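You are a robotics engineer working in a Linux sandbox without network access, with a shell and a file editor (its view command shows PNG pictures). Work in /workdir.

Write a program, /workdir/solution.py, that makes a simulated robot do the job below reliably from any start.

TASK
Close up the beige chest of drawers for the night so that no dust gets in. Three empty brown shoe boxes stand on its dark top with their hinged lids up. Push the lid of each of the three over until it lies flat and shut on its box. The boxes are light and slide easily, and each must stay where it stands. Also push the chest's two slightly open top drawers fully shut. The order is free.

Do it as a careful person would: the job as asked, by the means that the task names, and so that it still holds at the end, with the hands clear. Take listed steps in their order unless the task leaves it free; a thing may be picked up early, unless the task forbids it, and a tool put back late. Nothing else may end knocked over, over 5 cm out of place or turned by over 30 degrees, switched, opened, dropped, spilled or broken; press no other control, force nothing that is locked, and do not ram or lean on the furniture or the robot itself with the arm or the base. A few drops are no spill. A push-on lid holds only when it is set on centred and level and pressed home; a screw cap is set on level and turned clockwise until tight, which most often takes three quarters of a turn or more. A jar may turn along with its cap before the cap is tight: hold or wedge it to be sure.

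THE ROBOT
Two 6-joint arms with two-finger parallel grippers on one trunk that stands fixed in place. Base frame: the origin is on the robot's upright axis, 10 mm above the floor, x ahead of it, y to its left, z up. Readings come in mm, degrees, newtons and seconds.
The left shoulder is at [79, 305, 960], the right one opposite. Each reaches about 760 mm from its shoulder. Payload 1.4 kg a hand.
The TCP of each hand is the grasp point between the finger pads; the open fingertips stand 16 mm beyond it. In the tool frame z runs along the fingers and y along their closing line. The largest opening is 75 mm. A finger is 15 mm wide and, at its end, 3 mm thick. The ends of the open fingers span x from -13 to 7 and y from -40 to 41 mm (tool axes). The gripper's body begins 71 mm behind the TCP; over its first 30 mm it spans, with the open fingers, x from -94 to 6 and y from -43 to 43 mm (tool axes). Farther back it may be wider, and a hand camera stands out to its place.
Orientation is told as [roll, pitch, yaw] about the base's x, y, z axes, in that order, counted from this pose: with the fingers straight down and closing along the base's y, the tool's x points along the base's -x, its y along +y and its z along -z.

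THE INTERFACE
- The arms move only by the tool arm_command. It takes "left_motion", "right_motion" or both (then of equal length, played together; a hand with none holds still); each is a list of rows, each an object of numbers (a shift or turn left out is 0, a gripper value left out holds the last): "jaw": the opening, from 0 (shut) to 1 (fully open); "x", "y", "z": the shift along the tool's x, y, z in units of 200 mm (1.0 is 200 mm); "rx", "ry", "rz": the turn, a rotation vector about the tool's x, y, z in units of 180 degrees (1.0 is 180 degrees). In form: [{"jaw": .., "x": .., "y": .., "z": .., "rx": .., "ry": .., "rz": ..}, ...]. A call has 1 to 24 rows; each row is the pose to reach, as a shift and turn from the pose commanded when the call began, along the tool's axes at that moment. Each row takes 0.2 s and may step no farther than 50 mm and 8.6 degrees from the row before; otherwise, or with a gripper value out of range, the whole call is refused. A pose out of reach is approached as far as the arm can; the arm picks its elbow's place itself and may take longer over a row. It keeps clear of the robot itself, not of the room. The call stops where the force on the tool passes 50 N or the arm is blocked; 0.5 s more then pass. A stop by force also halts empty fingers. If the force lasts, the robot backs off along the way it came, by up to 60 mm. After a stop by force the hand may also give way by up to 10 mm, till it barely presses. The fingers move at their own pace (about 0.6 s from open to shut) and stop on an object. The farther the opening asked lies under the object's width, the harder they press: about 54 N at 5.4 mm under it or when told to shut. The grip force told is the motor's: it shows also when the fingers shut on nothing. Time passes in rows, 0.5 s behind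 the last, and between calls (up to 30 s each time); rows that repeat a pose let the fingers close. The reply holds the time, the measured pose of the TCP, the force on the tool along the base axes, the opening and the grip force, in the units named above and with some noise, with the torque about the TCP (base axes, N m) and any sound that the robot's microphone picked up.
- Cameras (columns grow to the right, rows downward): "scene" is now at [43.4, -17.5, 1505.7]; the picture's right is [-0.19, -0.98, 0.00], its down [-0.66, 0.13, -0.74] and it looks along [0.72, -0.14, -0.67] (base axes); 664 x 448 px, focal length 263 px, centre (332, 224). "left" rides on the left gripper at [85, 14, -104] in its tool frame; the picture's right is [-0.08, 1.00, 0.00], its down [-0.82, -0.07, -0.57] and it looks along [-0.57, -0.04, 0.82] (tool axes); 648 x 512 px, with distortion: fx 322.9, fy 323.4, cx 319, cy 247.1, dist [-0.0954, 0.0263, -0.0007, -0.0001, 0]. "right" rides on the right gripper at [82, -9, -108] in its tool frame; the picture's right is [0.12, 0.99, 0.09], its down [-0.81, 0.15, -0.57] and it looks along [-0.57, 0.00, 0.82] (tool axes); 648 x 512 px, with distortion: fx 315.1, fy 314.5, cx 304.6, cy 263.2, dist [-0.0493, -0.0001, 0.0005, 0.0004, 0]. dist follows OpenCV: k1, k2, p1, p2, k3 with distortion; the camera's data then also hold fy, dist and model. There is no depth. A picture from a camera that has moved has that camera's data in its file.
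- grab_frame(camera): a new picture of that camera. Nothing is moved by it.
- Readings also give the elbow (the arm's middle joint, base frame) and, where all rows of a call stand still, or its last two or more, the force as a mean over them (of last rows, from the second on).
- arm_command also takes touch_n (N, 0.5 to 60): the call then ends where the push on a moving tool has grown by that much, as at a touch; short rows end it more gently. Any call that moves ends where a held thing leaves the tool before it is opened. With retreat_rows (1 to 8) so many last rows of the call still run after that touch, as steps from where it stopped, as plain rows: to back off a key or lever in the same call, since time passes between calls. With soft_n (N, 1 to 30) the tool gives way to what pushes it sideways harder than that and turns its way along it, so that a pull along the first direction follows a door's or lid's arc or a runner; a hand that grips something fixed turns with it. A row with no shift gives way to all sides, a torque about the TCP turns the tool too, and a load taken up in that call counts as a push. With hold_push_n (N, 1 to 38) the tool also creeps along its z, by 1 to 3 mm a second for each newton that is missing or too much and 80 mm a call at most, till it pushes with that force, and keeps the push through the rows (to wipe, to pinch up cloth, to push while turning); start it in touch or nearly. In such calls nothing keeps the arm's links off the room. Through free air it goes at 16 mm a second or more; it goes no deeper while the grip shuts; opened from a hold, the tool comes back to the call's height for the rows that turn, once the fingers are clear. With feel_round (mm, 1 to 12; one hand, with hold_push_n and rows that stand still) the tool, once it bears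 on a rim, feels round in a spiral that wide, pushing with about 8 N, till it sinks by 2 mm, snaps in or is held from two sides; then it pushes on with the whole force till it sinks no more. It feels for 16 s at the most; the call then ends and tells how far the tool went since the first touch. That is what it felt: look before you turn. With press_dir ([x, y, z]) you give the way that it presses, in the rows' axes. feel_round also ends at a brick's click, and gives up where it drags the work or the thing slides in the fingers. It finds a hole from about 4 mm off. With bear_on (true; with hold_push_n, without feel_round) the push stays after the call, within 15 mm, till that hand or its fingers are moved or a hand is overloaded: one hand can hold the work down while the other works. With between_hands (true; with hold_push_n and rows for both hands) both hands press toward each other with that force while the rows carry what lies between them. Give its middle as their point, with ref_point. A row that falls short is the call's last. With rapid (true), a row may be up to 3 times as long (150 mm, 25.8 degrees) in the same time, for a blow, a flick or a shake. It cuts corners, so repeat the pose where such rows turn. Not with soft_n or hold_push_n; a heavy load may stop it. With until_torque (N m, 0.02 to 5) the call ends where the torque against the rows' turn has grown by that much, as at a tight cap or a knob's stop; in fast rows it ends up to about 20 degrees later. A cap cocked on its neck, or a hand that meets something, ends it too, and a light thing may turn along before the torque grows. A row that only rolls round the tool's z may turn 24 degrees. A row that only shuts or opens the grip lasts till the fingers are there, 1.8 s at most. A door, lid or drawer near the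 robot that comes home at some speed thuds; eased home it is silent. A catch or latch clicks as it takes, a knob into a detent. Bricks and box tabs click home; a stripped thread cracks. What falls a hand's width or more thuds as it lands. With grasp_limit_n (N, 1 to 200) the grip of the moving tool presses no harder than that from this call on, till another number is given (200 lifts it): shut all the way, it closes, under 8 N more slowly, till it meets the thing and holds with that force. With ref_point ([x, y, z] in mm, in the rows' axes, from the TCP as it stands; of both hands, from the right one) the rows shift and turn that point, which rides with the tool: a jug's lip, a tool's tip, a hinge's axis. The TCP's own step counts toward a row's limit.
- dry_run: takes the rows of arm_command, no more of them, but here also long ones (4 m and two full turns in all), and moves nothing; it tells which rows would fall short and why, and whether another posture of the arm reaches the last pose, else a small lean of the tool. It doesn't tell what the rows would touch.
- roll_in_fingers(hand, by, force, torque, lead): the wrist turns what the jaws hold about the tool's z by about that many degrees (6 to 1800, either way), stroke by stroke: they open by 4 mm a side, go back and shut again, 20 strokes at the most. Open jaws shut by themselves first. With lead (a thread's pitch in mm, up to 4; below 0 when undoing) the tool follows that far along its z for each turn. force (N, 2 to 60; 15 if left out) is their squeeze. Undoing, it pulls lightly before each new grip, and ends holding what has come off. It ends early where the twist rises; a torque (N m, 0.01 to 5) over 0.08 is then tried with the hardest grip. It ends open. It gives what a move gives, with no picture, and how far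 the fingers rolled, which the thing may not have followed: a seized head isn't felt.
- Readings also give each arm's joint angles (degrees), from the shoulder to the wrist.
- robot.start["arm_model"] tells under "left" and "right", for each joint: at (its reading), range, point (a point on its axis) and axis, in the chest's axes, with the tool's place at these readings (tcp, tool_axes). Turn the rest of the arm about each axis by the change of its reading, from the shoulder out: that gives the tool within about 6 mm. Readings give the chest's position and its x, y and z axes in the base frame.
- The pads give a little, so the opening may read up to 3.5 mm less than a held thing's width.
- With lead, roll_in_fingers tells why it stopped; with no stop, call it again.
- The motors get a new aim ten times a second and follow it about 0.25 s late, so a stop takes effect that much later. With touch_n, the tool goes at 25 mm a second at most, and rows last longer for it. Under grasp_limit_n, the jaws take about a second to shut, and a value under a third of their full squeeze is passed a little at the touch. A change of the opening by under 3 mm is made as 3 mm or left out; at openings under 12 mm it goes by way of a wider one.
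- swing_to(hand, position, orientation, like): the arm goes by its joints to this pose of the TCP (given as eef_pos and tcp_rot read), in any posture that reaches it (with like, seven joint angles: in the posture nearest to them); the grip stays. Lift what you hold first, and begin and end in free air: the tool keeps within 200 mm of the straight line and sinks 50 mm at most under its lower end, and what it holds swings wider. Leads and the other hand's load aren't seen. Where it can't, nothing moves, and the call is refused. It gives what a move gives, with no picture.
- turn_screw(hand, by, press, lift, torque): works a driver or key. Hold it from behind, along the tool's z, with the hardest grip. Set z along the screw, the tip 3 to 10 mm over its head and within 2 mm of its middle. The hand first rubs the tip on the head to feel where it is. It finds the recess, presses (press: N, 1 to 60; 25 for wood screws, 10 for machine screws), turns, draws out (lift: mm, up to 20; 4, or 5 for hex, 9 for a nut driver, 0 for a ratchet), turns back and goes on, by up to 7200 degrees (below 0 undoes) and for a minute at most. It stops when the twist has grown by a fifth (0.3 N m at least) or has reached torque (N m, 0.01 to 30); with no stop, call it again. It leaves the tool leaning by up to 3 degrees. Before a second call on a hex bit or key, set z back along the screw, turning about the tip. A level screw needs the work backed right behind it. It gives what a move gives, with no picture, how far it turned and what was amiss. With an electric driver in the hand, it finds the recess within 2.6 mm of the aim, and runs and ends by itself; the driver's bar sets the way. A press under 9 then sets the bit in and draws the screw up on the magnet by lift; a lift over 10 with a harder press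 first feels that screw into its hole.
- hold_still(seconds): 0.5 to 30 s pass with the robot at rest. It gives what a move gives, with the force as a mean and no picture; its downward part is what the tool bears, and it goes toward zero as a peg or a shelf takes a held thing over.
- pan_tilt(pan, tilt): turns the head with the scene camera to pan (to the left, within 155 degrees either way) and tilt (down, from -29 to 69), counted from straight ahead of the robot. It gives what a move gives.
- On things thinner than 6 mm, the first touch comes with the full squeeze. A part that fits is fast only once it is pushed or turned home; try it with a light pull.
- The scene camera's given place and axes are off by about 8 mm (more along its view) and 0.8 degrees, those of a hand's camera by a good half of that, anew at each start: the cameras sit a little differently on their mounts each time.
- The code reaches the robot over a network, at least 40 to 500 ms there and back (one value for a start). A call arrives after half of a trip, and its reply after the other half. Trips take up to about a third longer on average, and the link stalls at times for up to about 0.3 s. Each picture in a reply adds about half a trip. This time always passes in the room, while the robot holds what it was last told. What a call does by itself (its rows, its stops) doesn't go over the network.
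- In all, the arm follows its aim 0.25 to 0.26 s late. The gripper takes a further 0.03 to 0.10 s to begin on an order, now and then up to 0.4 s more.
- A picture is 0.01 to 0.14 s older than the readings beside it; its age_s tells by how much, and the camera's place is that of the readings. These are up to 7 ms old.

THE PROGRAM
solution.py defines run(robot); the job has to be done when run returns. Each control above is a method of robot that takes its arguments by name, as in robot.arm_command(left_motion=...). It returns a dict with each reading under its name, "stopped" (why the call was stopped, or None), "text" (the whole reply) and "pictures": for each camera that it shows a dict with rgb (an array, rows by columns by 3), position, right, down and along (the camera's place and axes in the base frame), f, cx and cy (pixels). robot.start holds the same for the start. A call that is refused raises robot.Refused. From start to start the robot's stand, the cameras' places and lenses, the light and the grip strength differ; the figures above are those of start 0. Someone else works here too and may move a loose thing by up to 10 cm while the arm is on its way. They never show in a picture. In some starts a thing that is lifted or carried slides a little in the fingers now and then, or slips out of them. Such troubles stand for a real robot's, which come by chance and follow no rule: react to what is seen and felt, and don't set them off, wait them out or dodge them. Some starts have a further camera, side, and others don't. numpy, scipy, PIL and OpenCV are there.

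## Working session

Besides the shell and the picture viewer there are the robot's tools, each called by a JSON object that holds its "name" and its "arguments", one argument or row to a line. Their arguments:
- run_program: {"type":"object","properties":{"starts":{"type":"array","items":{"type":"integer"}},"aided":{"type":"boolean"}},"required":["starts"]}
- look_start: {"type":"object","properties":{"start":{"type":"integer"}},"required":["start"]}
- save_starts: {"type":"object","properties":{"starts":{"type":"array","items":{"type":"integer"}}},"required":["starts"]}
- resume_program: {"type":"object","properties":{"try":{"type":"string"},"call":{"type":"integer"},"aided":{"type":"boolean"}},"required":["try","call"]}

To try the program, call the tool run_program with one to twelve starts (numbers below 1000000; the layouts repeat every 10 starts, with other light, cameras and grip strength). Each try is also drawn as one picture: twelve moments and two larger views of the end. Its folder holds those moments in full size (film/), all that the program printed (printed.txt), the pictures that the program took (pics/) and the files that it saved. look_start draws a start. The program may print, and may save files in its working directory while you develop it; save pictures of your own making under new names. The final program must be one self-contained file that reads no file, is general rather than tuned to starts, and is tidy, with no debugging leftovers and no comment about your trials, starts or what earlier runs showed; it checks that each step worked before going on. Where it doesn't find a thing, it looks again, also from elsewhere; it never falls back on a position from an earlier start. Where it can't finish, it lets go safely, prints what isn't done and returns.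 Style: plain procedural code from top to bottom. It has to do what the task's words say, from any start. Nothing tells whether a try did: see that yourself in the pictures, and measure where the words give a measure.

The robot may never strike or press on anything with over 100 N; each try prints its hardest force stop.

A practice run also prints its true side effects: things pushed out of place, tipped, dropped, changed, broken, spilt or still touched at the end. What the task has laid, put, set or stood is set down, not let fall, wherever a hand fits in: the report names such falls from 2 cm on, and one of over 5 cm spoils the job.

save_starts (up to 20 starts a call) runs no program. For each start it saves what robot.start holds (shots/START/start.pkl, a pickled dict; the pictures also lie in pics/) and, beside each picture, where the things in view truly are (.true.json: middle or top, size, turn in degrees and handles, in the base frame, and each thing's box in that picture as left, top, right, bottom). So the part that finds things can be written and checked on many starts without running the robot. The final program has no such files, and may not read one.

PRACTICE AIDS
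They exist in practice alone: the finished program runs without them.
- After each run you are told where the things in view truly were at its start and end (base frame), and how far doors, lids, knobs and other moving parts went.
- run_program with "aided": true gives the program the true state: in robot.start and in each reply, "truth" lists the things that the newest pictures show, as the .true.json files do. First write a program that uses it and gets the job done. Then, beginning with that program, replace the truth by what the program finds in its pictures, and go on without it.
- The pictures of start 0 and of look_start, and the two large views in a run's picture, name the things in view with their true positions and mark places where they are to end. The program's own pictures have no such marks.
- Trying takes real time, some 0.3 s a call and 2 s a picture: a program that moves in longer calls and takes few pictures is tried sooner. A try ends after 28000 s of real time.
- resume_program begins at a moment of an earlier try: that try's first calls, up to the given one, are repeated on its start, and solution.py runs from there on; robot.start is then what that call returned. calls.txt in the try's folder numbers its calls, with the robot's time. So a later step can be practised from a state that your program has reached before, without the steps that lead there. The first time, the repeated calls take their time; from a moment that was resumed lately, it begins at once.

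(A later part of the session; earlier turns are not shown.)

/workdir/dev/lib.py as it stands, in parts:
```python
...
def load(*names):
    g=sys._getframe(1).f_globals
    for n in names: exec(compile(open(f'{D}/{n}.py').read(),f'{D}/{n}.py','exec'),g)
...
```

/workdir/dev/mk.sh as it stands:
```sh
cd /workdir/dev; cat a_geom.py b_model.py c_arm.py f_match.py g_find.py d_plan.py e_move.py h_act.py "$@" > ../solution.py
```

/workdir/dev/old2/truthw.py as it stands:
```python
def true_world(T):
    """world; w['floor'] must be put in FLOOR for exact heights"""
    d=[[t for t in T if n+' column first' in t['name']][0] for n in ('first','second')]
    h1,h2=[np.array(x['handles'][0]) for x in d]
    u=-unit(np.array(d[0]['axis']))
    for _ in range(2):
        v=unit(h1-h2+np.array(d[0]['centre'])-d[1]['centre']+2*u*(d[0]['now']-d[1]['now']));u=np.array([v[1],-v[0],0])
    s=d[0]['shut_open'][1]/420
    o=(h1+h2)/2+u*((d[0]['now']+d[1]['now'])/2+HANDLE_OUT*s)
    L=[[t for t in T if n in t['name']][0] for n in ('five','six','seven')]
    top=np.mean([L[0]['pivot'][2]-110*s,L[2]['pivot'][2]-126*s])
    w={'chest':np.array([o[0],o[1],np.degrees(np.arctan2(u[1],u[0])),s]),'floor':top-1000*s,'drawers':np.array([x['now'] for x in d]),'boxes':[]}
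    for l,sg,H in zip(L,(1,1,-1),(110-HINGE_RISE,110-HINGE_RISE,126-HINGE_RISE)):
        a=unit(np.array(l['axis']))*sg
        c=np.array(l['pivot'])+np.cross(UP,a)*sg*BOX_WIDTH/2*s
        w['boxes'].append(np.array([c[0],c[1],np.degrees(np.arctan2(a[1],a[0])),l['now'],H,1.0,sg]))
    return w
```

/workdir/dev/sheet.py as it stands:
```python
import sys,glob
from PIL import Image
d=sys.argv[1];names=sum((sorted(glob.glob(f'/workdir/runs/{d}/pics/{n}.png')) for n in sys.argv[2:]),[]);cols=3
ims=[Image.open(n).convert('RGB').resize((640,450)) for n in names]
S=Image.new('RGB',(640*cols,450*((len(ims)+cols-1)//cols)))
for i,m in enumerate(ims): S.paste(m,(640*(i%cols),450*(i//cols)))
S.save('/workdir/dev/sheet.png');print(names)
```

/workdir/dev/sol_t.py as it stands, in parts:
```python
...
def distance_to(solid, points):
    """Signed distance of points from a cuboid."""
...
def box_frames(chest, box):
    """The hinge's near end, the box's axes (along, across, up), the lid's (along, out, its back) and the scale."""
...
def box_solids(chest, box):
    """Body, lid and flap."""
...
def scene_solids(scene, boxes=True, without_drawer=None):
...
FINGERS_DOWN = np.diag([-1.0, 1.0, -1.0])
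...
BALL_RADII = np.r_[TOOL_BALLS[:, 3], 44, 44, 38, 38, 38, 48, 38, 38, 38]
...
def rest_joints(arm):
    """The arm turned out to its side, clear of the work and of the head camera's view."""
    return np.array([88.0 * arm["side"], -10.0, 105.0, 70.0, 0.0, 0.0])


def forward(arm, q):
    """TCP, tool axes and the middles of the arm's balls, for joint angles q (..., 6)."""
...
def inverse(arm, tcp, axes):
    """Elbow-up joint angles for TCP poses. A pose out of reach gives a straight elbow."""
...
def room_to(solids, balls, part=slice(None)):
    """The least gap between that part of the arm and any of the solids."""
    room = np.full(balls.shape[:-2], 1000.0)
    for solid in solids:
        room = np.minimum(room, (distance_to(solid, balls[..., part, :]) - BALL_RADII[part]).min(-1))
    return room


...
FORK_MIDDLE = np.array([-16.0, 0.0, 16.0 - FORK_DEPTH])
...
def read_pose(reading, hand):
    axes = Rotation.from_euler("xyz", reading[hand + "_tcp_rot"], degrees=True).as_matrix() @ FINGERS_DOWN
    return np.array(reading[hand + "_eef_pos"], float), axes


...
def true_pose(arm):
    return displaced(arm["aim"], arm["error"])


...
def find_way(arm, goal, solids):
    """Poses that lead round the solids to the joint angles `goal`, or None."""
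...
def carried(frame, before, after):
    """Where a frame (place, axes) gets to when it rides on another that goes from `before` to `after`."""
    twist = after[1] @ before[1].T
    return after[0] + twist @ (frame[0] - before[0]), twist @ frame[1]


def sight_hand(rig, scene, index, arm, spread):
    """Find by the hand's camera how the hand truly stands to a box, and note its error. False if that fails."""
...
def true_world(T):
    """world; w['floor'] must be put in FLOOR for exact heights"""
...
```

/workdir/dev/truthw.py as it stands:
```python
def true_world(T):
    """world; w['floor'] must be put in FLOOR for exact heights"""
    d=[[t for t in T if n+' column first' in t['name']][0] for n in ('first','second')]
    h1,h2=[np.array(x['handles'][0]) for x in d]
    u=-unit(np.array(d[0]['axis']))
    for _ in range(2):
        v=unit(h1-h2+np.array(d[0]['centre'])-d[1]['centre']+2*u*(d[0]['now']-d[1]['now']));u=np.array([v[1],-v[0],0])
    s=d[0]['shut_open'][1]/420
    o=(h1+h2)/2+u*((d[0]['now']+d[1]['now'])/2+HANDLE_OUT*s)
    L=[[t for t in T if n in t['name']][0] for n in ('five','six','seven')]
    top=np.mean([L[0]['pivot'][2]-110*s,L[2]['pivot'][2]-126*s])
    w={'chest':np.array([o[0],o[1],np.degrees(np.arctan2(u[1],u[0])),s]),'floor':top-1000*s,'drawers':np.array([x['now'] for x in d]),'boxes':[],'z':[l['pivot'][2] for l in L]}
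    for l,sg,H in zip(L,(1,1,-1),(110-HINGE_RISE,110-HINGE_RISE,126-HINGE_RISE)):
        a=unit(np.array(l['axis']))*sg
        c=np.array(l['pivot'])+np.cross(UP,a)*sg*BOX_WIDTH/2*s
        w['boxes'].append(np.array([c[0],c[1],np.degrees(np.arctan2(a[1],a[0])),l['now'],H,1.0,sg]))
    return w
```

```bash
cd /workdir && python dev/brief2.py '038*'; awk '/^tip_lid 0/,/^= tip_lid 1/' runs/038_start41/trace.txt | sed 's/  */ /g'; grep look runs/038_start41/trace.txt | sed 's/  */ /g' | tail -7
```

```text
## 038_start2010
tip_lid 0 0 l 85°(0,0,0) S96[-27,9,2] S97 85°(0,-2,1) 74°(0,-15,-1) 68°(-4,11,-4) 54°(-5,12,-4) 40°(-1,8,-2) 20°(-2,10,-3) 
tip_lid 1 0 r 90°(0,0,0) S98[2,1,-4] S98 90°(0,-2,1) 76°(-2,-13,-1) 58°(-2,-10,-2) 48°(-4,-2,-3) 38°(-4,-2,-3) 18°(-4,-2,-3) 
tip_lid 2 0 r 93°(2,1,0) S92[0,2,-6] S100 93°(2,-2,-1) 76°(2,-13,0) 63°(0,-2,2) 52°(-2,5,3) 39°(-2,5,3) 19°(-3,5,3) 
press_lid 0 0 l 20°(-2,10,-3) -0°(-2,10,-3) 
press_lid 1 0 r 18°(-4,-2,-3) -0°(-4,-2,-3) -0°(-3,0,-3) 
press_lid 2 0 r 19°(-3,5,3) -0°(-2,5,3) -0°(-2,6,3) 
## 038_start26
tip_lid 0 0 l 87°(0,0,0) S95[-8,8,-4] S98 87°(0,1,0) 77°(-1,-8,-2) 64°(-4,-3,-2) 54°(-5,10,-3) 41°(-5,11,-3) 20°(-4,17,-5) 
tip_lid 1 0 l 86°(0,0,0) S95[-3,-8,-1] S93 76°(1,-7,0) 64°(-2,0,-1) 53°(-6,12,-3) 40°(-3,12,-3) 39°(-2,15,-4) 22°(-2,15,-4) 
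tip_lid 2 0 r 80°(0,0,0) S96[24,-2,-15] S99 63°(-2,-9,2) 47°(1,-5,0) 39°(-3,4,2) 21°(-9,12,3) 
press_lid 0 0 l 20°(-4,17,-5) -0°(-4,17,-5) -0°(-4,16,-5) 
press_lid 1 0 l 22°(-2,15,-4) -0°(-2,15,-4) 
press_lid 2 0 l 21°(-9,12,3) -0°(-8,12,3) 
## 038_start3222
tip_lid 0 0 l 97°(0,0,0) S98[6,-4,-6] S98 97°(0,1,0) 81°(-2,7,-3) 66°(-1,6,-3) 52°(-1,3,-2)^3 38°(-2,4,-2)^3 38°(-2,3,-2) 20°(-2,4,-2) 
tip_lid 1 0 l 85°(0,0,0) S97[9,-12,-4] S95 85°(0,8,-1) 80°(-1,11,-2) 66°(0,6,-2) 51°(0,2,-1) 37°(1,2,-1) 19°(-2,5,-2) 
tip_lid 2 0 l 93°(0,0,0) S95[3,-8,-2] S95 93°(1,-10,-2) 74°(-4,-16,1) 69°(-5,16,5) 54°(1,8,2)^2 41°(3,7,1)^5 41°(3,5,1) 21°(2,8,2) 
press_lid 0 0 l 20°(-2,4,-2) -0°(-2,3,-2) -0°(-3,4,-2) 
press_lid 1 0 l 19°(-2,5,-2) -0°(5,3,-2) -0°(8,4,-2) 
press_lid 2 0 l 21°(2,8,2) -0°(2,8,2) -0°(1,8,2) 
## 038_start3777
tip_lid 0 0 r 92°(0,0,0) S94[1,4,-5] S95 92°(0,-5,1) 80°(-1,-7,-1) 67°(-4,8,-3) 54°(-1,10,-3) 40°(1,8,-2) 21°(1,11,-3) 
tip_lid 1 0 r 91°(0,0,0) S97[-2,-1,-2] S92 77°(-2,-10,-1) 63°(-2,1,-1) 53°(-4,11,-2) 40°(-1,9,-2) 20°(-3,14,-3) 
tip_lid 2 0 r 80°(0,0,0) S93[-3,-7,0] S96 80°(0,-3,-1) 66°(-4,-7,2) 54°(-6,5,3) 41°(-4,8,4) 41°(-3,8,4) 19°(-4,12,5) 
press_lid 0 0 r 21°(1,11,-3) -0°(1,11,-3) 
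press_lid 1 0 r 20°(-3,14,-3) -0°(-3,14,-3) 
press_lid 2 0 r 19°(-4,12,5) -0°(-4,12,5) 
## 038_start41
tip_lid 0 0 r 97°(0,0,0) S94[-4,-2,-21] S99 97°(0,-2,0) 79°(-13,-7,-5) 67°(-12,-2,-5)^8 53°(-11,0,-5)^11 wNone 40°(-11,1,-5)^11 wNone 40°(-13,-5,-5) 23°(-13,-5,-5) 
tip_lid 1 0 r 96°(0,-5,1) S97[-1,-6,-21] S98 79°(-4,-13,-2) 62°(-15,-10,-2) 47°(-18,-12,-2)^5 41°(-13,-4,-3)^2 41°(-24,22,-8) 24°(-25,20,-7) wNone 
tip_lid 2 0 r 
press_lid 0 0 r 18°(-26,-37,1) 0°(-26,-37,1) -0°(-26,-37,1) 
press_lid 1 0 r 21°(32,-147,14) -0°(32,-147,14) 
tip_lid 2 1 r 
tip_lid 2 2 r 
## 038_start4666
tip_lid 0 0 l 87°(0,0,0) S98[0,5,-1] S99 87°(0,1,0) 81°(0,2,-1) 64°(-1,4,-1) 51°(-2,3,-1) 39°(0,4,-1) 18°(0,4,-1) 
tip_lid 1 0 l 86°(0,0,0) S95[5,-7,-2] S95 85°(0,3,-1) 81°(1,8,-2) 66°(-1,6,-2) 51°(-1,5,-3) 38°(-2,4,-3) 21°(-3,6,-3) 
tip_lid 2 0 r 80°(0,0,0) S96[11,0,-14] S100 79°(0,0,0) 60°(-2,-7,-1) 49°(-2,-3,0) 36°(-2,-3,0) 22°(-3,-3,0) 
press_lid 0 0 l 18°(0,4,-1) -0°(0,3,-1) -0°(0,2,-1) -0°(5,5,-1) 
press_lid 1 0 l 21°(-3,6,-3) -0°(-3,6,-3) 
press_lid 2 0 l 22°(-3,-3,0) -0°(2,-1,0) -0°(3,0,0) -0°(4,1,0) 
## 038_start4777
tip_lid 0 0 r 92°(0,0,0) S94[3,-14,-12] S88 92°(0,1,0) 75°(-2,-9,-2) 63°(-2,-1,-3) 49°(-2,-1,-3) 37°(-2,1,-4) 19°(-2,1,-4) 
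tip_lid 1 0 r 91°(0,0,0) S96[0,-22,-10] S98 91°(0,1,0) 81°(0,1,0) 65°(0,4,-1) 51°(0,4,-1) 38°(0,4,-1) 19°(0,4,-1) 
tip_lid 2 0 r 80°(0,0,0) S92[-6,-23,-7] S99 80°(1,-9,-2) 63°(-3,-20,1) 45°(-4,-17,1) 34°(-4,-17,1) 18°(-4,-17,1) 
press_lid 0 0 r 19°(-2,1,-4) -0°(-2,1,-4) 
press_lid 1 0 r 19°(0,4,-1) -0°(0,4,-1) 
press_lid 2 0 r 18°(-4,-17,1) -0°(-4,-17,1) 
## 038_start4888
tip_lid 0 0 l 86°(0,0,0) S93[-29,28,8] S100 86°(0,-4,1) 75°(0,-17,-1) 56°(-1,-16,-2) 48°(-1,-14,-2) 36°(-1,-13,-2) 14°(-1,-13,-2) 
tip_lid 1 0 l 96°(0,0,0) S96[-21,12,9] S92 80°(0,0,0) 65°(0,2,-1) 50°(0,2,-1) 37°(0,2,-1) 16°(0,2,-1) 
tip_lid 2 0 l 100°(0,0,0) S93[-25,8,10] S99 93°(0,-14,0) 76°(0,-13,0) 58°(-1,-13,0) 46°(-1,-13,0) 36°(-1,-12,1) 35°(-1,-12,1) 18°(-1,-12,1) 
press_lid 0 0 l 14°(-1,-13,-2) -0°(-1,-13,-2) 
press_lid 1 0 l 16°(0,2,-1) -0°(0,2,-1) 
press_lid 2 0 l 18°(-1,-12,1) -0°(-1,-12,1) 
tip_lid 0 0 t 78 near [0. 0.] yaw 0.0 lid 97.0 up 0
 mv near [0. 0.] yaw 0.0 lid 97.0 up 0 gap 0.0 F [0.4 2.8 3.2] lag [-0.2 -1. -0.6] [ 54. -12. 0. 85. 51. 142. 36.]
 mv near [0. 0.] yaw 0.0 lid 97.0 up 0 gap 65.5 F [ 0.4 0.1 -0.7] lag [ 0.2 -0.1 -0.6] [ 54. -12. 0. 86. 50. 142. 36.]
 sight True [211. 94.5] err [ -4. -1.9 -20.9 -0.4 0.7 0.2] moved [ -5.3 -2.1 -22.7]
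 mv near [0. 0.] yaw 0.0 lid 97.0 up 0 gap 65.5 F [-0.4 1.3 2.1] lag [-0.9 0.5 1.7] [ 49. -16. 0. 104. 0. 144. 8.]
 sight True [83. 99.] err [ -1.4 1. -20.1 0.1 0.8 0.7] moved [2.6 4.7 0.4]
 watch [0.1 0.2] [-0. 97.7] [116. 96.5] aside 4.3 | true near [0. 0.] yaw 0.0 lid 97.0 up 0
 mv near [0. 0.] yaw 0.0 lid 97.0 up 0 gap 36.7 F [-3.9 -2.4 -3.5] lag [-2.3 -0.5 -4. ] [ 40. -8. 0. 99. -1. 136. 7.]
 mv near [0. 0.] yaw 0.0 lid 97.0 up 0 gap 21.8 F [-3.5 -1. -3.4] lag [-2.7 -0.3 -1.8] [ 37. -5. 0. 96. -2. 133. 7.]
 mv near [ 0.2 -2. ] yaw 0.0 lid 97.1 up 0 gap 7.4 F [-1.5 -2.1 -1.7] lag [-1.5 0.2 -0.4] [ 37. -4. 0. 95. -2. 133. 1.]
 mv near [-12.6 -7.1] yaw -4.7 lid 79.1 up 0 gap 7.8 F [-1.4 -1.5 -0.2] lag [-1.5 -4.1 4. ] [ 42. 2. 0. 91. -5. 139. -17.]
 watch [-12.7 -7.8] [-4.8 79.5] [104. 98.7] aside 7.6 | true near [-12.6 -7.1] yaw -4.7 lid 79.1 up 0
 mv near [-12.1 -2. ] yaw -4.7 lid 67.1 up 8 gap 7.8 F [-4. -5.2 -2.3] lag [-2.8 -8.8 9. ] [ 45. 9. 0. 86. -7. 141. -31.]
 watch [-12. -6.1] [-4.7 63. ] [49. 88.4] aside 1.8 | true near [-12.1 -2. ] yaw -4.7 lid 67.1 up 8
 mv near [-11.3 0. ] yaw -4.7 lid 53.4 up 11 gap 7.8 F [-6.6 -7.5 -2.1] lag [-2.1 -9.3 11.2] [ 47. 15. 0. 82. -8. 140. -43.]
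 watch None [10. 70.1] | true near [-11.3 0. ] yaw -4.7 lid 53.2 up 11
 mv near [-11.4 1. ] yaw -4.7 lid 40.5 up 11 gap 7.8 F [-4.9 -5.1 -1.6] lag [-1.5 -8.2 11. ] [ 49. 19. 0. 82. -12. 142. -56.]
 watch None [-5. 69.1] | true near [-11.4 1. ] yaw -4.7 lid 40.5 up 11
 mv near [-12.8 -5.1] yaw -4.7 lid 40.4 up 0 gap 36.7 F [-4.2 -6.6 -3.2] lag [-1. -2.1 2. ] [ 53. 23. 0. 74. -7. 149. -51.]
 mv near [-12.8 -5.1] yaw -4.7 lid 22.6 up 0 gap 16.0 F [ 0.3 -0.3 1.4] lag [-0.7 -4.9 13.6] [ 54. 28. 0. 78. -17. 151. -70.]
 mv near [-12.8 -5.1] yaw -4.7 lid 22.6 up 0 gap 36.7 F [3.1 5.1 1.7] lag [ 3.1 2.8 -4.1] [ 59. 24. 0. 82. -13. 155. -69.]
 watch [-12.4 -4.5] [-5. 23.1] [83. 90.4] aside -8.3 | true near [-12.8 -5.1] yaw -4.7 lid 22.6 up 0
 mv near [-12.8 -5.1] yaw -4.7 lid 22.6 up 0 gap 36.7 F [4.8 8.5 2. ] lag [ 2.3 1.6 -4.6] [ 61. 22. 0. 85. -14. 158. -69.]
= tip_lid 0 right near [-12.8 -5.1] yaw -4.7 lid 22.6 up 0
 look (array([-0.8, -0.7]), array([18. , 96.4, 87.6])) true (array([-0., -0.]), array([17.7, 96. , 87.6]))
tip_lid 1 0 t 133 near [ 0.4 -4.9] yaw 1.1 lid 96.0 up 0
 mv near [ 0.4 -4.9] yaw 1.1 lid 96.0 up 0 gap 0.0 F [-0.2 -1. -1.8] lag [-0.4 -2.8 -6.1] [-18. -30. 0. 94. 46. 82. 4.]
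 mv near [ 0.4 -4.9] yaw 1.1 lid 96.0 up 0 gap 65.9 F [-0.4 -0.9 0.4] lag [-0.3 -1.8 -4.1] [-17. -30. 0. 94. 46. 82. 4.]
 sight True [214. 97.4] err [ -1.3 -5.6 -20.8 2.5 2.3 -0.1] moved [-2.6 -4.3 -4.8]
 mv near [ 0.4 -4.9] yaw 1.1 lid 96.0 up 0 gap 65.9 F [ 0.8 -0.4 3. ] lag [-0. -0.6 0.6] [-13. -42. 0. 116. 13. 88. 4.]
 sight True [99. 97.5] err [ 4.2 -8.1 -28.6 1.8 -0.5 1.4] moved [8.1 1.2 0.5]
 watch [-0. 0.2] [-0. 96.4] [176. 95.2] aside 1.6 | true near [ 0.4 -4.9] yaw 1.1 lid 96.0 up 0
 mv near [ 0.4 -4.9] yaw 1.1 lid 96.0 up 0 gap 36.7 F [-1.4 1.1 -2.8] lag [-1.7 -0.9 -6.2] [-12. -30. 0. 111. 10. 90. 4.]
 mv near [ 0.4 -4.9] yaw 1.1 lid 96.0 up 0 gap 21.8 F [-2.7 -0.4 -2.4] lag [-1.9 -1.1 -5.3] [-12. -26. 0. 108. 9. 91. 4.]
 mv near [ 0.4 -4.9] yaw 1.1 lid 96.0 up 0 gap 7.4 F [ 0.6 -0.3 1.5] lag [-1.4 0.3 -4.4] [-11. -26. 0. 108. 8. 91. -1.]
 mv near [ -4.4 -12.6] yaw -1.8 lid 79.1 up 0 gap 7.8 F [ 0.6 -0.8 3.1] lag [-2.2 -3.8 4.8] [ 0. -26. 0. 110. 5. 103. -17.]
 watch [-5.6 -8.3] [-2.7 79.7] [126. 97.1] aside 7.8 | true near [ -4.4 -12.6] yaw -1.8 lid 79.1 up 0
 mv near [-15.2 -9.8] yaw -1.8 lid 61.8 up 0 gap 7.8 F [-0.9 -0.2 -0.7] lag [-2.1 -2.6 5.1] [ 10. -23. 0. 112. 1. 112. -32.]
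 watch [-17.3 0.3] [-3.6 63.2] [110. 96.1] aside -3.2 | true near [-15.2 -9.8] yaw -1.8 lid 61.8 up 0
 mv near [-17.7 -12.5] yaw -1.8 lid 46.9 up 5 gap 7.0 F [-0.5 -1.7 1.4] lag [-1.7 -0.6 8.2] [ 15. -20. 0. 114. -4. 115. -46.]
 watch [-14.3 -7.7] [-2.8 48.4] [81. 90.7] aside 0.7 | true near [-17.7 -12.5] yaw -1.8 lid 46.9 up 5
 mv near [-12.6 -3.9] yaw -3.1 lid 41.0 up 2 gap 7.4 F [-0.4 -1.9 4. ] lag [-2.6 -2.3 9.3] [ 18. -17. 0. 116. -9. 118. -56.]
 watch [-13.1 1. ] [-4.9 40.9] [80. 94.1] aside 6.3 | true near [-12.6 -3.9] yaw -3.1 lid 41.0 up 2
 mv near [-24.5 21.9] yaw -7.8 lid 40.6 up 0 gap 37.4 F [-5.2 -2.7 -3.6] lag [-0.6 -1.3 -0.7] [ 25. -14. 0. 110. -2. 127. -49.]
 mv near [-24.7 20.5] yaw -7.2 lid 24.5 up 0 gap 16.4 F [-0.4 0.2 3.1] lag [-1.7 -2.2 10.8] [ 29. -10. 0. 120. -18. 132. -70.]
 mv near [-24.7 20.5] yaw -7.2 lid 24.5 up 0 gap 37.4 F [3.5 1.7 1.3] lag [2.7 1. 2.3] [ 35. -16. 0. 122. -11. 138. -70.]
 watch None [-15. 63.8] | true near [-24.7 20.5] yaw -7.2 lid 24.5 up 0
 mv near [-24.7 20.5] yaw -7.2 lid 24.5 up 0 gap 37.4 F [2.6 0.4 1.5] lag [2.7 0.2 1.4] [ 39. -20. 0. 124. -10. 141. -69.]
= tip_lid 1 right near [-24.7 20.5] yaw -7.2 lid 24.5 up 0
 look (array([-0.8, -0.7]), array([18. , 96.4, 87.6])) true (array([-0., -0.]), array([17.7, 96. , 87.6]))
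 look (array([-0.8, -0.6]), array([17.9, 21.9, 87.9])) true (array([-0., -0.]), array([17.7, 21.4, 87.6]))
 look (array([-0.9, -0.7]), array([17.9, 21.9, 87.8])) true (array([-0., -0.]), array([17.7, 21.4, 87.6]))
 look (array([-0.8, -0.7]), array([ 0.7, 21.9, 87.9])) true (array([-0., -0.]), array([-0. , 21.4, 87.6]))
 look (array([-0.9, -0.6]), array([ 1. , 0. , 87.8])) true (array([-0., -0.]), array([-0. , -0. , 87.6]))
 look (array([-0.9, -0.6]), array([ 1. , 0. , 87.8])) true (array([-0., -0.]), array([-0. , -0. , 87.6]))
 look (array([-0.9, -0.6]), array([ 1. , 0. , 87.7])) true (array([-0., -0.]), array([-0. , -0. , 87.6]))
```

View /workdir/runs/038_start41/film.png

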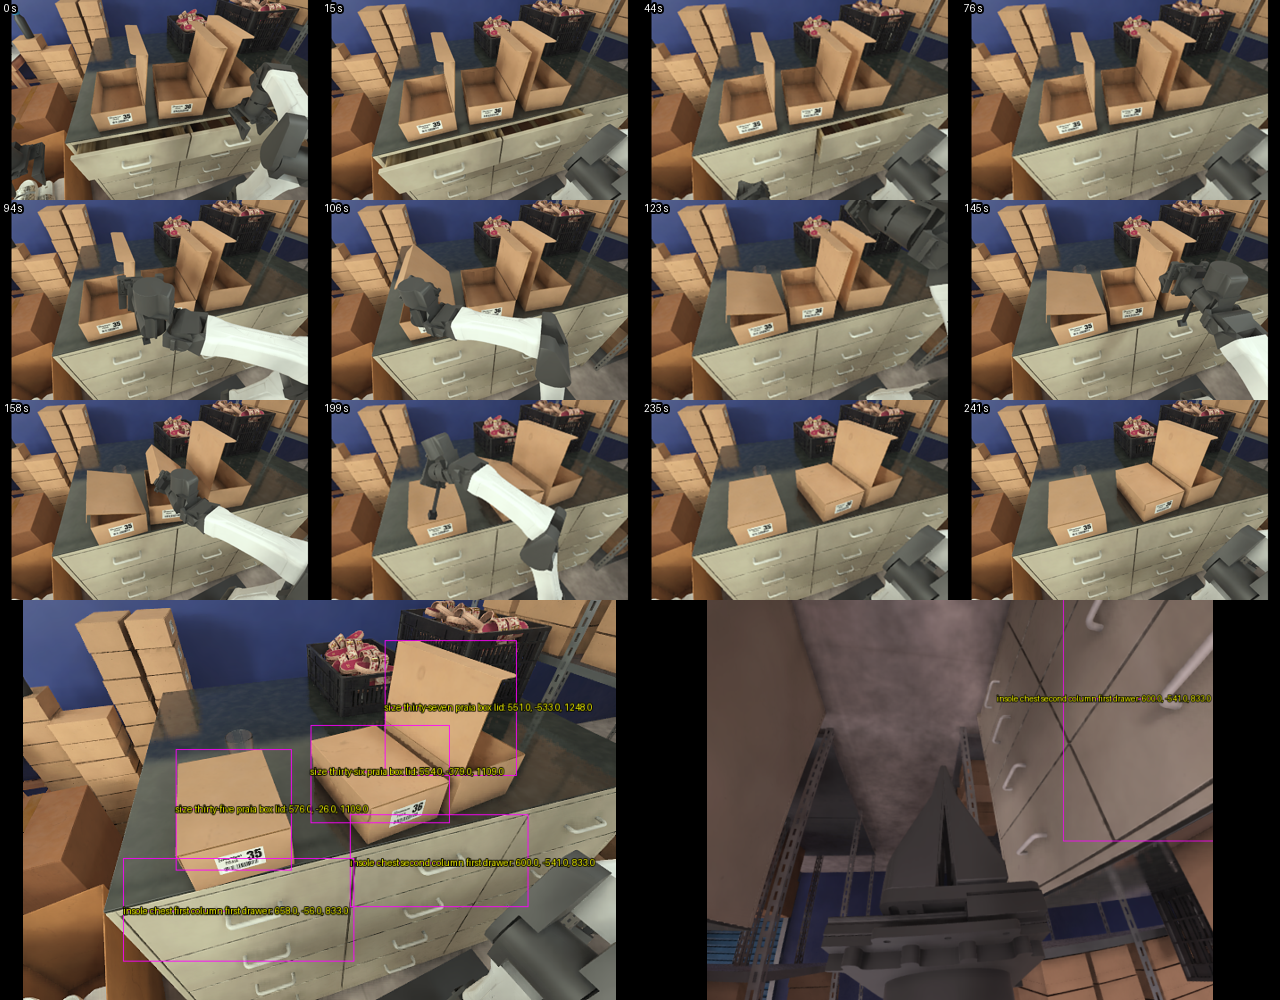

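```bash
cd /workdir && ls runs/038_start41/pics | grep png | tr '\n' ' '; sed -n 45,85p runs/038_start41/calls.txt | tr '\n' ';'; python - <<'E'
from PIL import Image
import numpy as np,glob
fs=['runs/038_start41/leave0.png','runs/038_start41/leave1.png','runs/038_start4777/leave0.png','runs/038_start4666/leave2.png','runs/038_start4888/leave0.png','runs/038_start26/leave2.png']
S=Image.new('RGB',(648*3,1024))
for i,f in enumerate(fs):
    a=np.array(Image.open(f).convert('RGB'))/255.
    S.paste(Image.fromarray((a**0.6*255).astype('uint8')),(648*(i%3),512*(i//3)))
S.save('dev/sheet_c.png')
E
```

```text
000_left.png 000_right.png 000_scene.png 000_side.png 009_scene.png 011_scene.png 029_scene.png 041_scene.png 046_right.png 049_right.png 050_scene.png 056_scene.png 058_scene.png 060_scene.png 062_scene.png 065_right.png 068_scene.png 077_scene.png 081_right.png 083_right.png 084_scene.png 089_scene.png 091_scene.png 093_scene.png 095_scene.png 098_right.png 100_scene.png 107_scene.png 108_scene.png 122_scene.png 134_scene.png 135_scene.png 136_scene.png 45 105.9 s arm_command;46 106.0 s grab_frame;47 107.6 s arm_command;48 107.6 s grab_frame;49 110.5 s arm_command;50 112.6 s arm_command;51 112.7 s grab_frame;52 115.7 s arm_command;53 115.7 s grab_frame;54 117.0 s arm_command;55 123.1 s arm_command;56 128.6 s arm_command;57 130.9 s arm_command;58 131.9 s arm_command;59 132.7 s swing_to;60 132.7 s grab_frame;61 138.3 s arm_command;62 139.8 s arm_command;63 139.9 s grab_frame;64 143.5 s arm_command;65 143.5 s grab_frame;66 144.7 s grab_frame;67 147.1 s arm_command;68 148.4 s arm_command;69 150.2 s arm_command;70 151.7 s arm_command;71 151.8 s grab_frame;72 154.3 s arm_command;73 154.4 s grab_frame;74 156.5 s arm_command;75 156.5 s grab_frame;76 158.1 s arm_command;77 158.2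 s grab_frame;78 161.0 s arm_command;79 163.4 s arm_command;80 163.4 s grab_frame;81 166.2 s arm_command;82 166.3 s grab_frame;83 167.5 s arm_command;84 173.1 s arm_command;85 175.0 s arm_command;
```

View /workdir/dev/sheet_c.png

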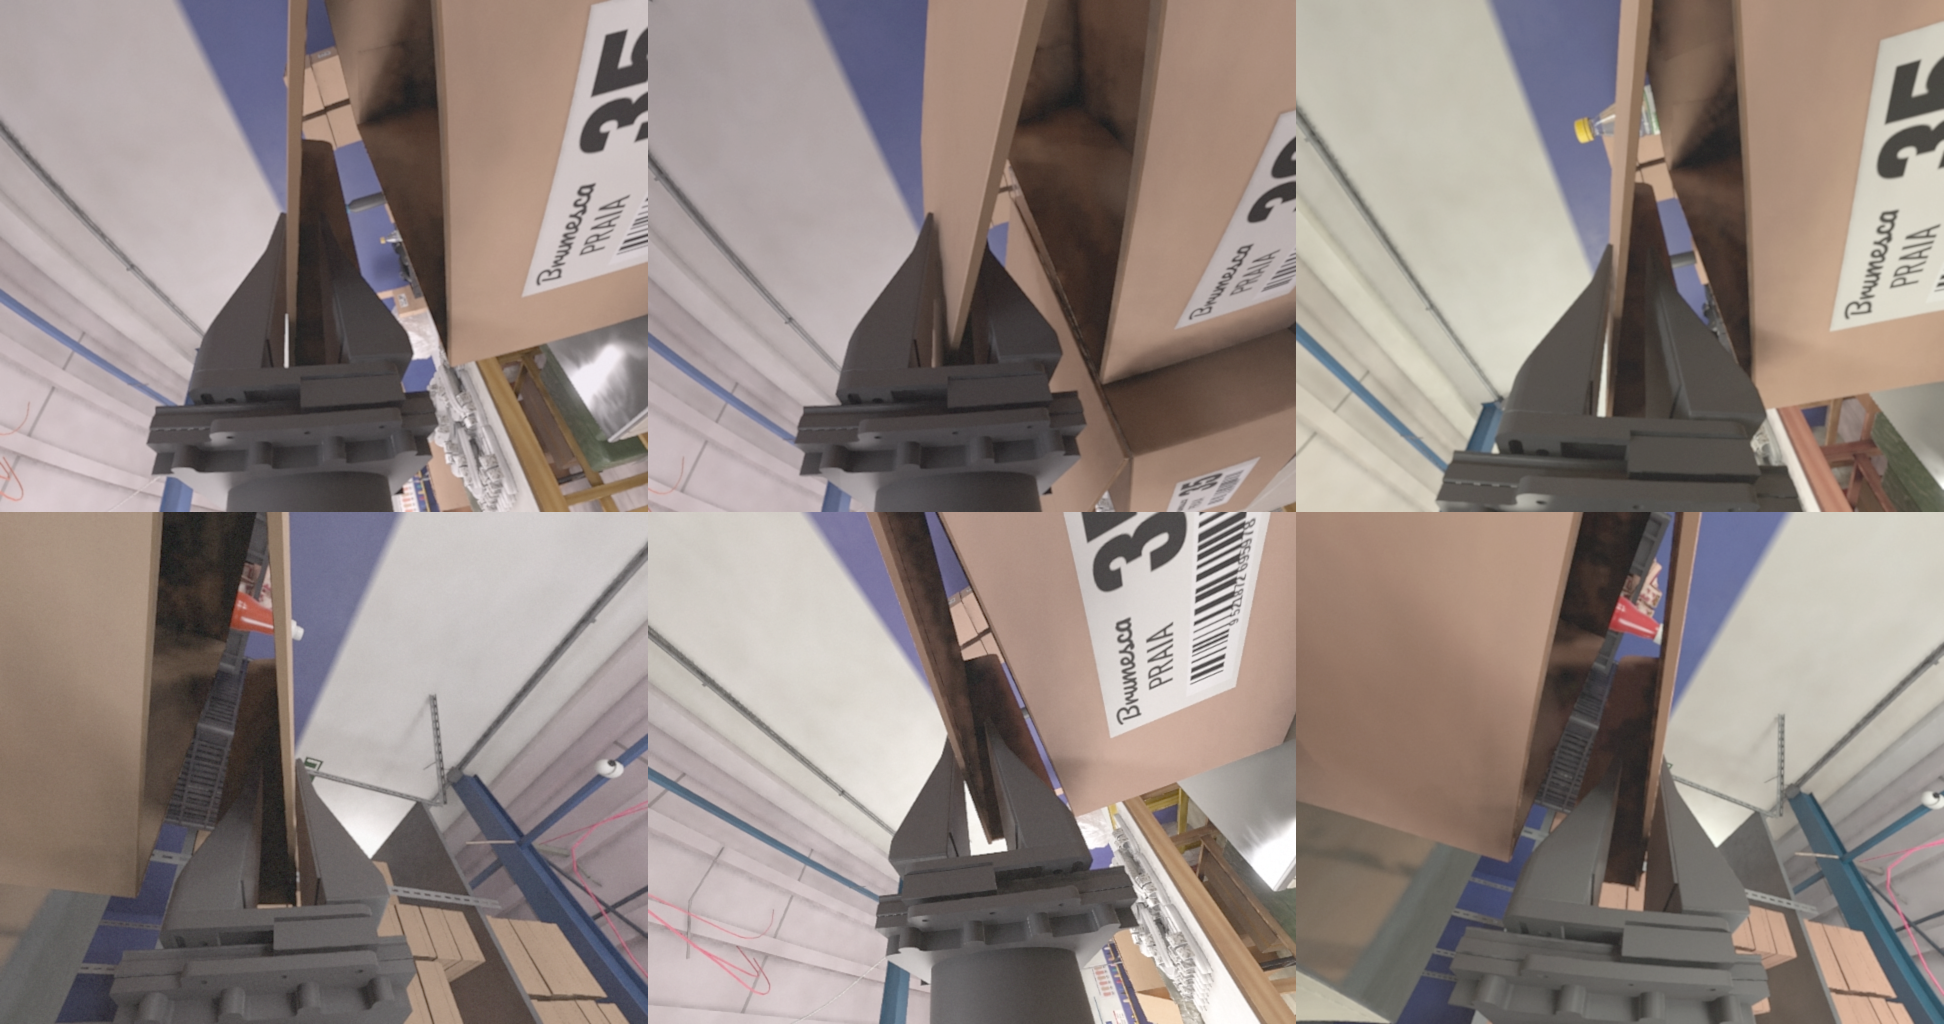

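```bash
cd /workdir/dev && sh mk.sh truthw.py && cp ../solution.py sol_t.py && cat > t_p41.py <<'E'
import pickle,sys,copy
from sol_t import *
np.set_printoptions(precision=1,suppress=True,linewidth=200)
L=pickle.load(open('/workdir/runs/038_start41/log.pkl','rb'))
for k,e in enumerate(L):
    if e['tag']=='watch' and L[k+1]['tag']=='look':
        sc,i,arm,_=e['args'];nxt=L[k+2]['args'];nxt=nxt if isinstance(nxt,dict) else nxt[0]
        box=sc['boxes'][i];hinge,_,lid,_=box_frames(sc['chest'],box)
        print('box',i,box,'err now',arm['error'],'sighted',L[k+1]['error'][arm['name']])
        arm['aim']=(arm['aim'][0]-23*lid[:,0],arm['aim'][1])
        for err in (arm['error'],L[k+1]['error'][arm['name']]):
            arm['error']=err;p,t=true_pose(arm);print(' fork',(p+t@FORK_MIDDLE-hinge)@lid+[45,0,0])
        way=find_way(arm,rest_joints(arm),scene_solids(sc))
        for n,(p,t) in enumerate(way[:22]):
            balls=forward(arm,inverse(arm,p,t))[2]
            d=np.min([distance_to(s,balls)-BALL_RADII for s in box_solids(sc['chest'],box)],0)
            print(n,inverse(arm,p,t),'tip',(p+t@[0,0,16]-hinge)@box_frames(sc['chest'],box)[1],d.argmin(),round(d.min()),round(float(room_to(scene_solids(sc),balls))))
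E
python t_p41.py; cd ..; python dev/sheet.py 038_start41 068_scene 077_scene 095_scene 100_scene 107_scene 083_right
```

```text
box 0 [606.9 -33.8 -10.2  19.  108.    1.    1. ] err now [-17.4   5.  -21.3  -0.1  -0.5  -3.5] sighted [ -1.4   1.  -20.1   0.1   0.8   0.7]
 fork [-38.  149.8  17. ]
 fork [-20.2 157.6  12. ]
0 [ 57.8  18.3  81.8  -8.4 -62.5 -66.9] tip [  4.1 117.   85.7] 0 36 36
1 [ 54.   15.7  79.3  -5.2 -57.5 -66.3] tip [ 24.5  97.5 115.5] 2 67 67
2 [ 50.2  13.   76.8  -2.  -52.5 -65.6] tip [ 41.3  75.1 145.5] 7 85 85
3 [ 46.4  10.4  74.3   1.2 -47.6 -65. ] tip [ 54.   50.3 175.5] 7 111 111
4 [ 42.6   7.7  71.8   4.4 -42.6 -64.3] tip [ 62.4  23.7 205.1] 7 141 141
5 [ 38.9   5.1  69.3   7.6 -37.6 -63.7] tip [ 66.2  -4.2 234.2] 7 174 111
6 [ 35.1   2.5  66.8  10.8 -32.7 -63.1] tip [ 65.3 -32.8 262.5] 7 207 81
7 [ 31.3  -0.2  64.3  13.9 -27.7 -62.4] tip [ 59.4 -61.4 289.6] 7 240 59
8 [ 27.5  -2.8  61.9  17.1 -22.7 -61.8] tip [ 48.7 -89.3 315.3] 7 272 52
9 [ 23.7  -5.5  59.4  20.3 -17.7 -61.1] tip [  33.2 -115.9  339.3] 7 302 64
10 [ 19.9  -8.1  56.9  23.5 -12.8 -60.5] tip [  13.2 -140.6  361.4] 7 333 86
11 [ 16.2 -10.8  54.4  26.7  -7.8 -59.8] tip [ -11.  -162.7  381.2] 7 362 110
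12 [ 12.4 -13.4  51.9  29.9  -2.8 -59.2] tip [ -38.9 -181.6  398.6] 25 385 138
13 [  8.6 -16.1  49.4  33.1   2.2 -58.5] tip [ -70.2 -196.9  413.2] 25 388 168
14 [  3.7 -15.7  53.   36.1  -0.9 -55.6] tip [ -39.8 -222.5  374.6] 25 388 151
15 [ -1.1 -15.2  56.5  39.1  -4.  -52.6] tip [ -17.2 -253.3  334.4] 7 377 127
16 [ -6.  -14.8  60.1  42.1  -7.1 -49.6] tip [  -3.  -287.9  293.5] 7 365 88
17 [-10.8 -14.4  63.6  45.1 -10.2 -46.7] tip [   2.5 -324.4  252.5] 9 356 49
18 [-15.7 -14.   67.1  48.1 -13.3 -43.7] tip [  -0.8 -361.4  212.1] 9 352 42
19 [-20.5 -13.6  70.7  51.1 -16.4 -40.8] tip [ -12.4 -397.1  172.9] 9 354 58
20 [-25.3 -13.2  74.2  54.1 -19.4 -37.8] tip [ -31.8 -430.2  135.6] 9 362 64
21 [-30.2 -12.8  77.8  57.1 -22.5 -34.9] tip [ -58.  -459.4  100.7] 9 375 78
box 1 [ 573.6 -300.4  -15.7   19.   107.9    1.     1. ] err now [-24.3   0.8 -30.4   1.1  -3.3  -3.1] sighted [  4.2  -8.1 -28.6   1.8  -0.5   1.4]
 fork [-38.  150.8  13.3]
 fork [ -7.1 158.6   5.2]
0 [ 34.1 -21.  122.2  -5.9 -49.7 -64.1] tip [  5.6 106.5  55. ] 0 11 11
1 [ 29.1 -21.8 120.3  -2.3 -49.2 -60.6] tip [14.3 75.2 60.8] 1 25 25
2 [ 24.1 -22.6 118.3   1.4 -48.8 -57.1] tip [19.7 43.3 66.5] 2 40 40
3 [ 19.1 -23.4 116.3   5.  -48.4 -53.6] tip [21.6 11.1 72.2] 9 53 53
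4 [ 14.2 -24.1 114.3   8.6 -48.  -50.1] tip [ 20.2 -21.   77.7] 9 63 52
5 [  9.2 -24.9 112.3  12.3 -47.6 -46.6] tip [ 15.3 -52.6  83. ] 7 74 32
6 [  4.2 -25.7 110.3  15.9 -47.2 -43.1] tip [  7.2 -83.2  88.2] 7 87 33
7 [ -0.6 -24.9 110.   18.7 -44.7 -40.8] tip [   8.1 -105.1   74.9] 7 83 41
8 [ -5.5 -24.  109.8  21.6 -42.2 -38.5] tip [   6.5 -127.3   61.1] 7 81 49
9 [-10.3 -23.2 109.5  24.4 -39.8 -36.3] tip [   2.4 -149.4   46.8] 9 84 45
10 [-15.2 -22.4 109.2  27.3 -37.3 -34. ] tip [  -4.3 -171.2   32.4] 9 86 45
11 [-20.  -21.6 108.9  30.1 -34.8 -31.7] tip [ -13.5 -192.1   17.8] 9 94 46
12 [-24.9 -20.7 108.6  33.  -32.3 -29.5] tip [ -25.2 -212.     3.2] 9 106 56
13 [-29.8 -19.9 108.4  35.8 -29.8 -27.2] tip [ -39.1 -230.3  -11.2] 9 122 72
14 [-34.6 -19.1 108.1  38.7 -27.3 -24.9] tip [ -55.  -246.9  -25.4] 9 140 78
15 [-39.5 -18.3 107.8  41.5 -24.8 -22.7] tip [ -72.5 -261.4  -39.1] 9 160 85
16 [-44.3 -17.4 107.5  44.4 -22.4 -20.4] tip [ -91.5 -273.6  -52.3] 9 180 95
17 [-49.2 -16.6 107.2  47.2 -19.9 -18.1] tip [-111.5 -283.4  -64.9] 9 201 108
18 [-54.  -15.8 107.   50.1 -17.4 -15.9] tip [-132.1 -290.7  -76.6] 13 219 122
19 [-58.9 -15.  106.7  52.9 -14.9 -13.6] tip [-152.9 -295.5  -87.5] 13 237 139
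20 [-63.7 -14.1 106.4  55.8 -12.4 -11.3] tip [-173.6 -297.9  -97.4] 13 255 158
21 [-68.6 -13.3 106.1  58.6  -9.9  -9.1] tip [-193.7 -297.9 -106.2] 7 274 177
['/workdir/runs/038_start41/pics/068_scene.png', '/workdir/runs/038_start41/pics/077_scene.png', '/workdir/runs/038_start41/pics/095_scene.png', '/workdir/runs/038_start41/pics/100_scene.png', '/workdir/runs/038_start41/pics/107_scene.png', '/workdir/runs/038_start41/pics/083_right.png']
```

View /workdir/dev/sheet.png

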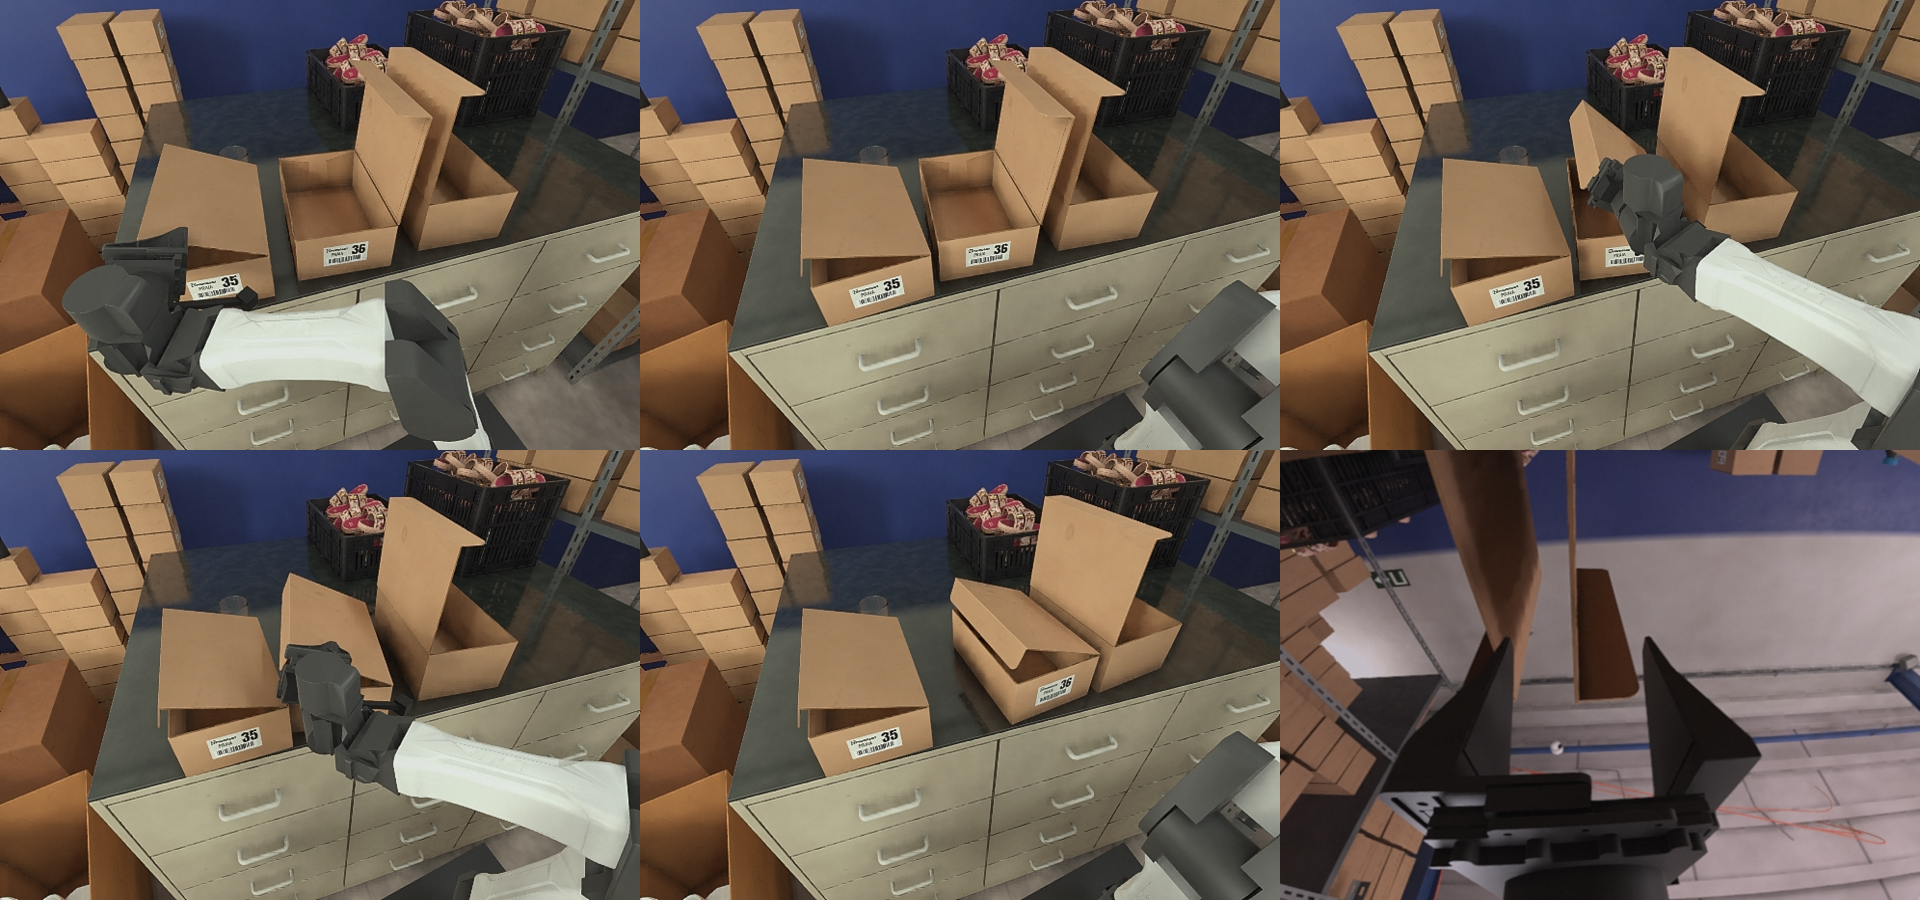

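```bash
cd /workdir/dev && cat > t_depth.py <<'E'
import pickle,sys,copy,glob,json
from sol_t import *
from PIL import Image
from multiprocessing import Pool
np.set_printoptions(precision=0,suppress=True,linewidth=200)
def f(d):
    out=[];L=pickle.load(open(d+'/log.pkl','rb'))
    for k,e in enumerate(L[:-1]):
        if e['tag']=='watch' and L[k+1]['tag']=='look':
            sc,i,arm,_=copy.deepcopy(e['args']);h=arm['name']
            try: im=np.array(Image.open(f'{d}/leave{i}.png').convert('RGB'))
            except Exception: continue
            p=[p for p in glob.glob(f'{d}/pics/*_{h}.png') if np.array_equal(np.array(Image.open(p).convert('RGB')),im)][0]
            J=json.load(open(p[:-3]+'json'))
            s=[x for x in L[:k] if x['tag']=='sight' and x['cam']==h][-1]
            pic={**s['pic'],'rgb':im,**{a:J[a] for a in('position','right','down','along')}}
            cam=lambda P:(np.array(P['position']),np.array([P['right'],P['down'],P['along']]).T)
            read=carried(read_pose(s['reading'],h),cam(s['pic']),cam(pic))
            w=true_world(e['truth']);w0=true_world(s['truth'])
            box=s['args'][0]['boxes'][i]+w['boxes'][i]-w0['boxes'][i];sc['boxes'][i]=box
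            hinge,_,lid,_=box_frames(sc['chest'],box)
            def fk():
                p,t=true_pose(arm);return (p+t@FORK_MIDDLE-hinge)@lid+[45,0,0]
            arm['aim']=read;arm['gap']=16;a=fk();e0=arm['error'];arm['error']=L[k+1]['error'][h].copy();b=fk()
            class R:
                def grab_frame(s,camera): return {'pictures':{camera:pic}}
            rd={h+'_eef_pos':read[0],h+'_tcp_rot':Rotation.from_matrix(read[1]@FINGERS_DOWN).as_euler('xyz',degrees=True)}
            ok=sight_hand({'robot':R(),'reading':rd},sc,i,arm,(7,2))
            out.append(f"{d[-9:]} {i} lid {box[3]:.0f} believed {a} sighted {b} seen {fk() if ok else None}")
    return out
if __name__=='__main__':
    print('\n'.join(sum(Pool(6).map(f,sorted(glob.glob('/workdir/runs/'+sys.argv[1]))),[])))
E
python t_depth.py '038*'
```

```text
start2010 0 lid 20 believed [ 29. 148.  -3.] sighted [ 34. 150.  -4.] seen [ 33. 144. -10.]
start2010 1 lid 19 believed [ 30. 150.  -3.] sighted [ 42. 152.  -2.] seen [ 37. 148. -10.]
start2010 2 lid 19 believed [ 29. 150.  -4.] sighted [ 34. 153.  -6.] seen [ 43. 152.  -3.]
8_start26 0 lid 20 believed [ 28. 145.   4.] sighted [ 40. 148.   3.] seen [ 43. 148.  -5.]
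8_start26 1 lid 22 believed [ 27. 149.  -5.] sighted [ 36. 146.   1.] seen [ 41. 151.  -7.]
8_start26 2 lid 21 believed [ 28. 143.   7.] sighted [ 34. 144.   7.] seen [ 45. 150.  -5.]
start3222 0 lid 20 believed [ 30. 149.  -3.] sighted [ 29. 147.  -3.] seen [ 36. 151.  -1.]
start3222 1 lid 19 believed [ 28. 146.  -2.] sighted [ 28. 137.   4.] seen [ 33. 146.   0.]
start3222 2 lid 22 believed [ 37. 152.  -3.] sighted [ 42. 154.  -1.] seen [ 48. 148. -13.]
start3777 0 lid 22 believed [ 30. 147.   1.] sighted [ 34. 151.  -1.] seen [ 41. 149.  -7.]
start3777 1 lid 20 believed [ 31. 147.  -2.] sighted [ 39. 147.   1.] seen [ 50. 158.  -8.]
start3777 2 lid 19 believed [ 26. 146.   8.] sighted [ 39. 156.  -4.] seen [ 50. 162.  -5.]
8_start41 0 lid 23 believed [ 29. 149.  -4.] sighted [ 47. 156.  -9.] seen [ 52. 140.  -8.]
8_start41 1 lid 25 believed [ 33. 128.  -2.] sighted [ 64. 136. -12.] seen [ 65. 136.  -6.]
start4666 0 lid 18 believed [ 30. 151.  -2.] sighted [ 28. 148.   1.] seen [ 33. 149.  -2.]
start4666 1 lid 21 believed [ 27. 147.  -7.] sighted [ 30. 143.  -3.] seen [ 38. 151.  -2.]
start4666 2 lid 22 believed [ 27. 149.  -9.] sighted [ 32. 146.  -2.] seen [ 44. 154.  -2.]
start4777 0 lid 20 believed [ 31. 149.  -5.] sighted [ 38. 147.  -1.] seen [ 40. 140.  -2.]
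start4777 1 lid 18 believed [ 30. 150.  -6.] sighted [ 29. 150.  -4.] seen [ 40. 156.  -2.]
start4777 2 lid 18 believed [ 29. 150.   1.] sighted [ 37. 161. -10.] seen [ 37. 153. -12.]
start4888 0 lid 15 believed [ 29. 148.   9.] sighted [ 31. 157.  -1.] seen [ 30. 152.  -5.]
start4888 1 lid 16 believed [ 27. 148.   4.] sighted [ 25. 153.   0.] seen [ 24. 150.  -5.]
start4888 2 lid 18 believed [ 28. 149.   3.] sighted [ 30. 153.  -1.] seen [ 38. 154.  -7.]
```

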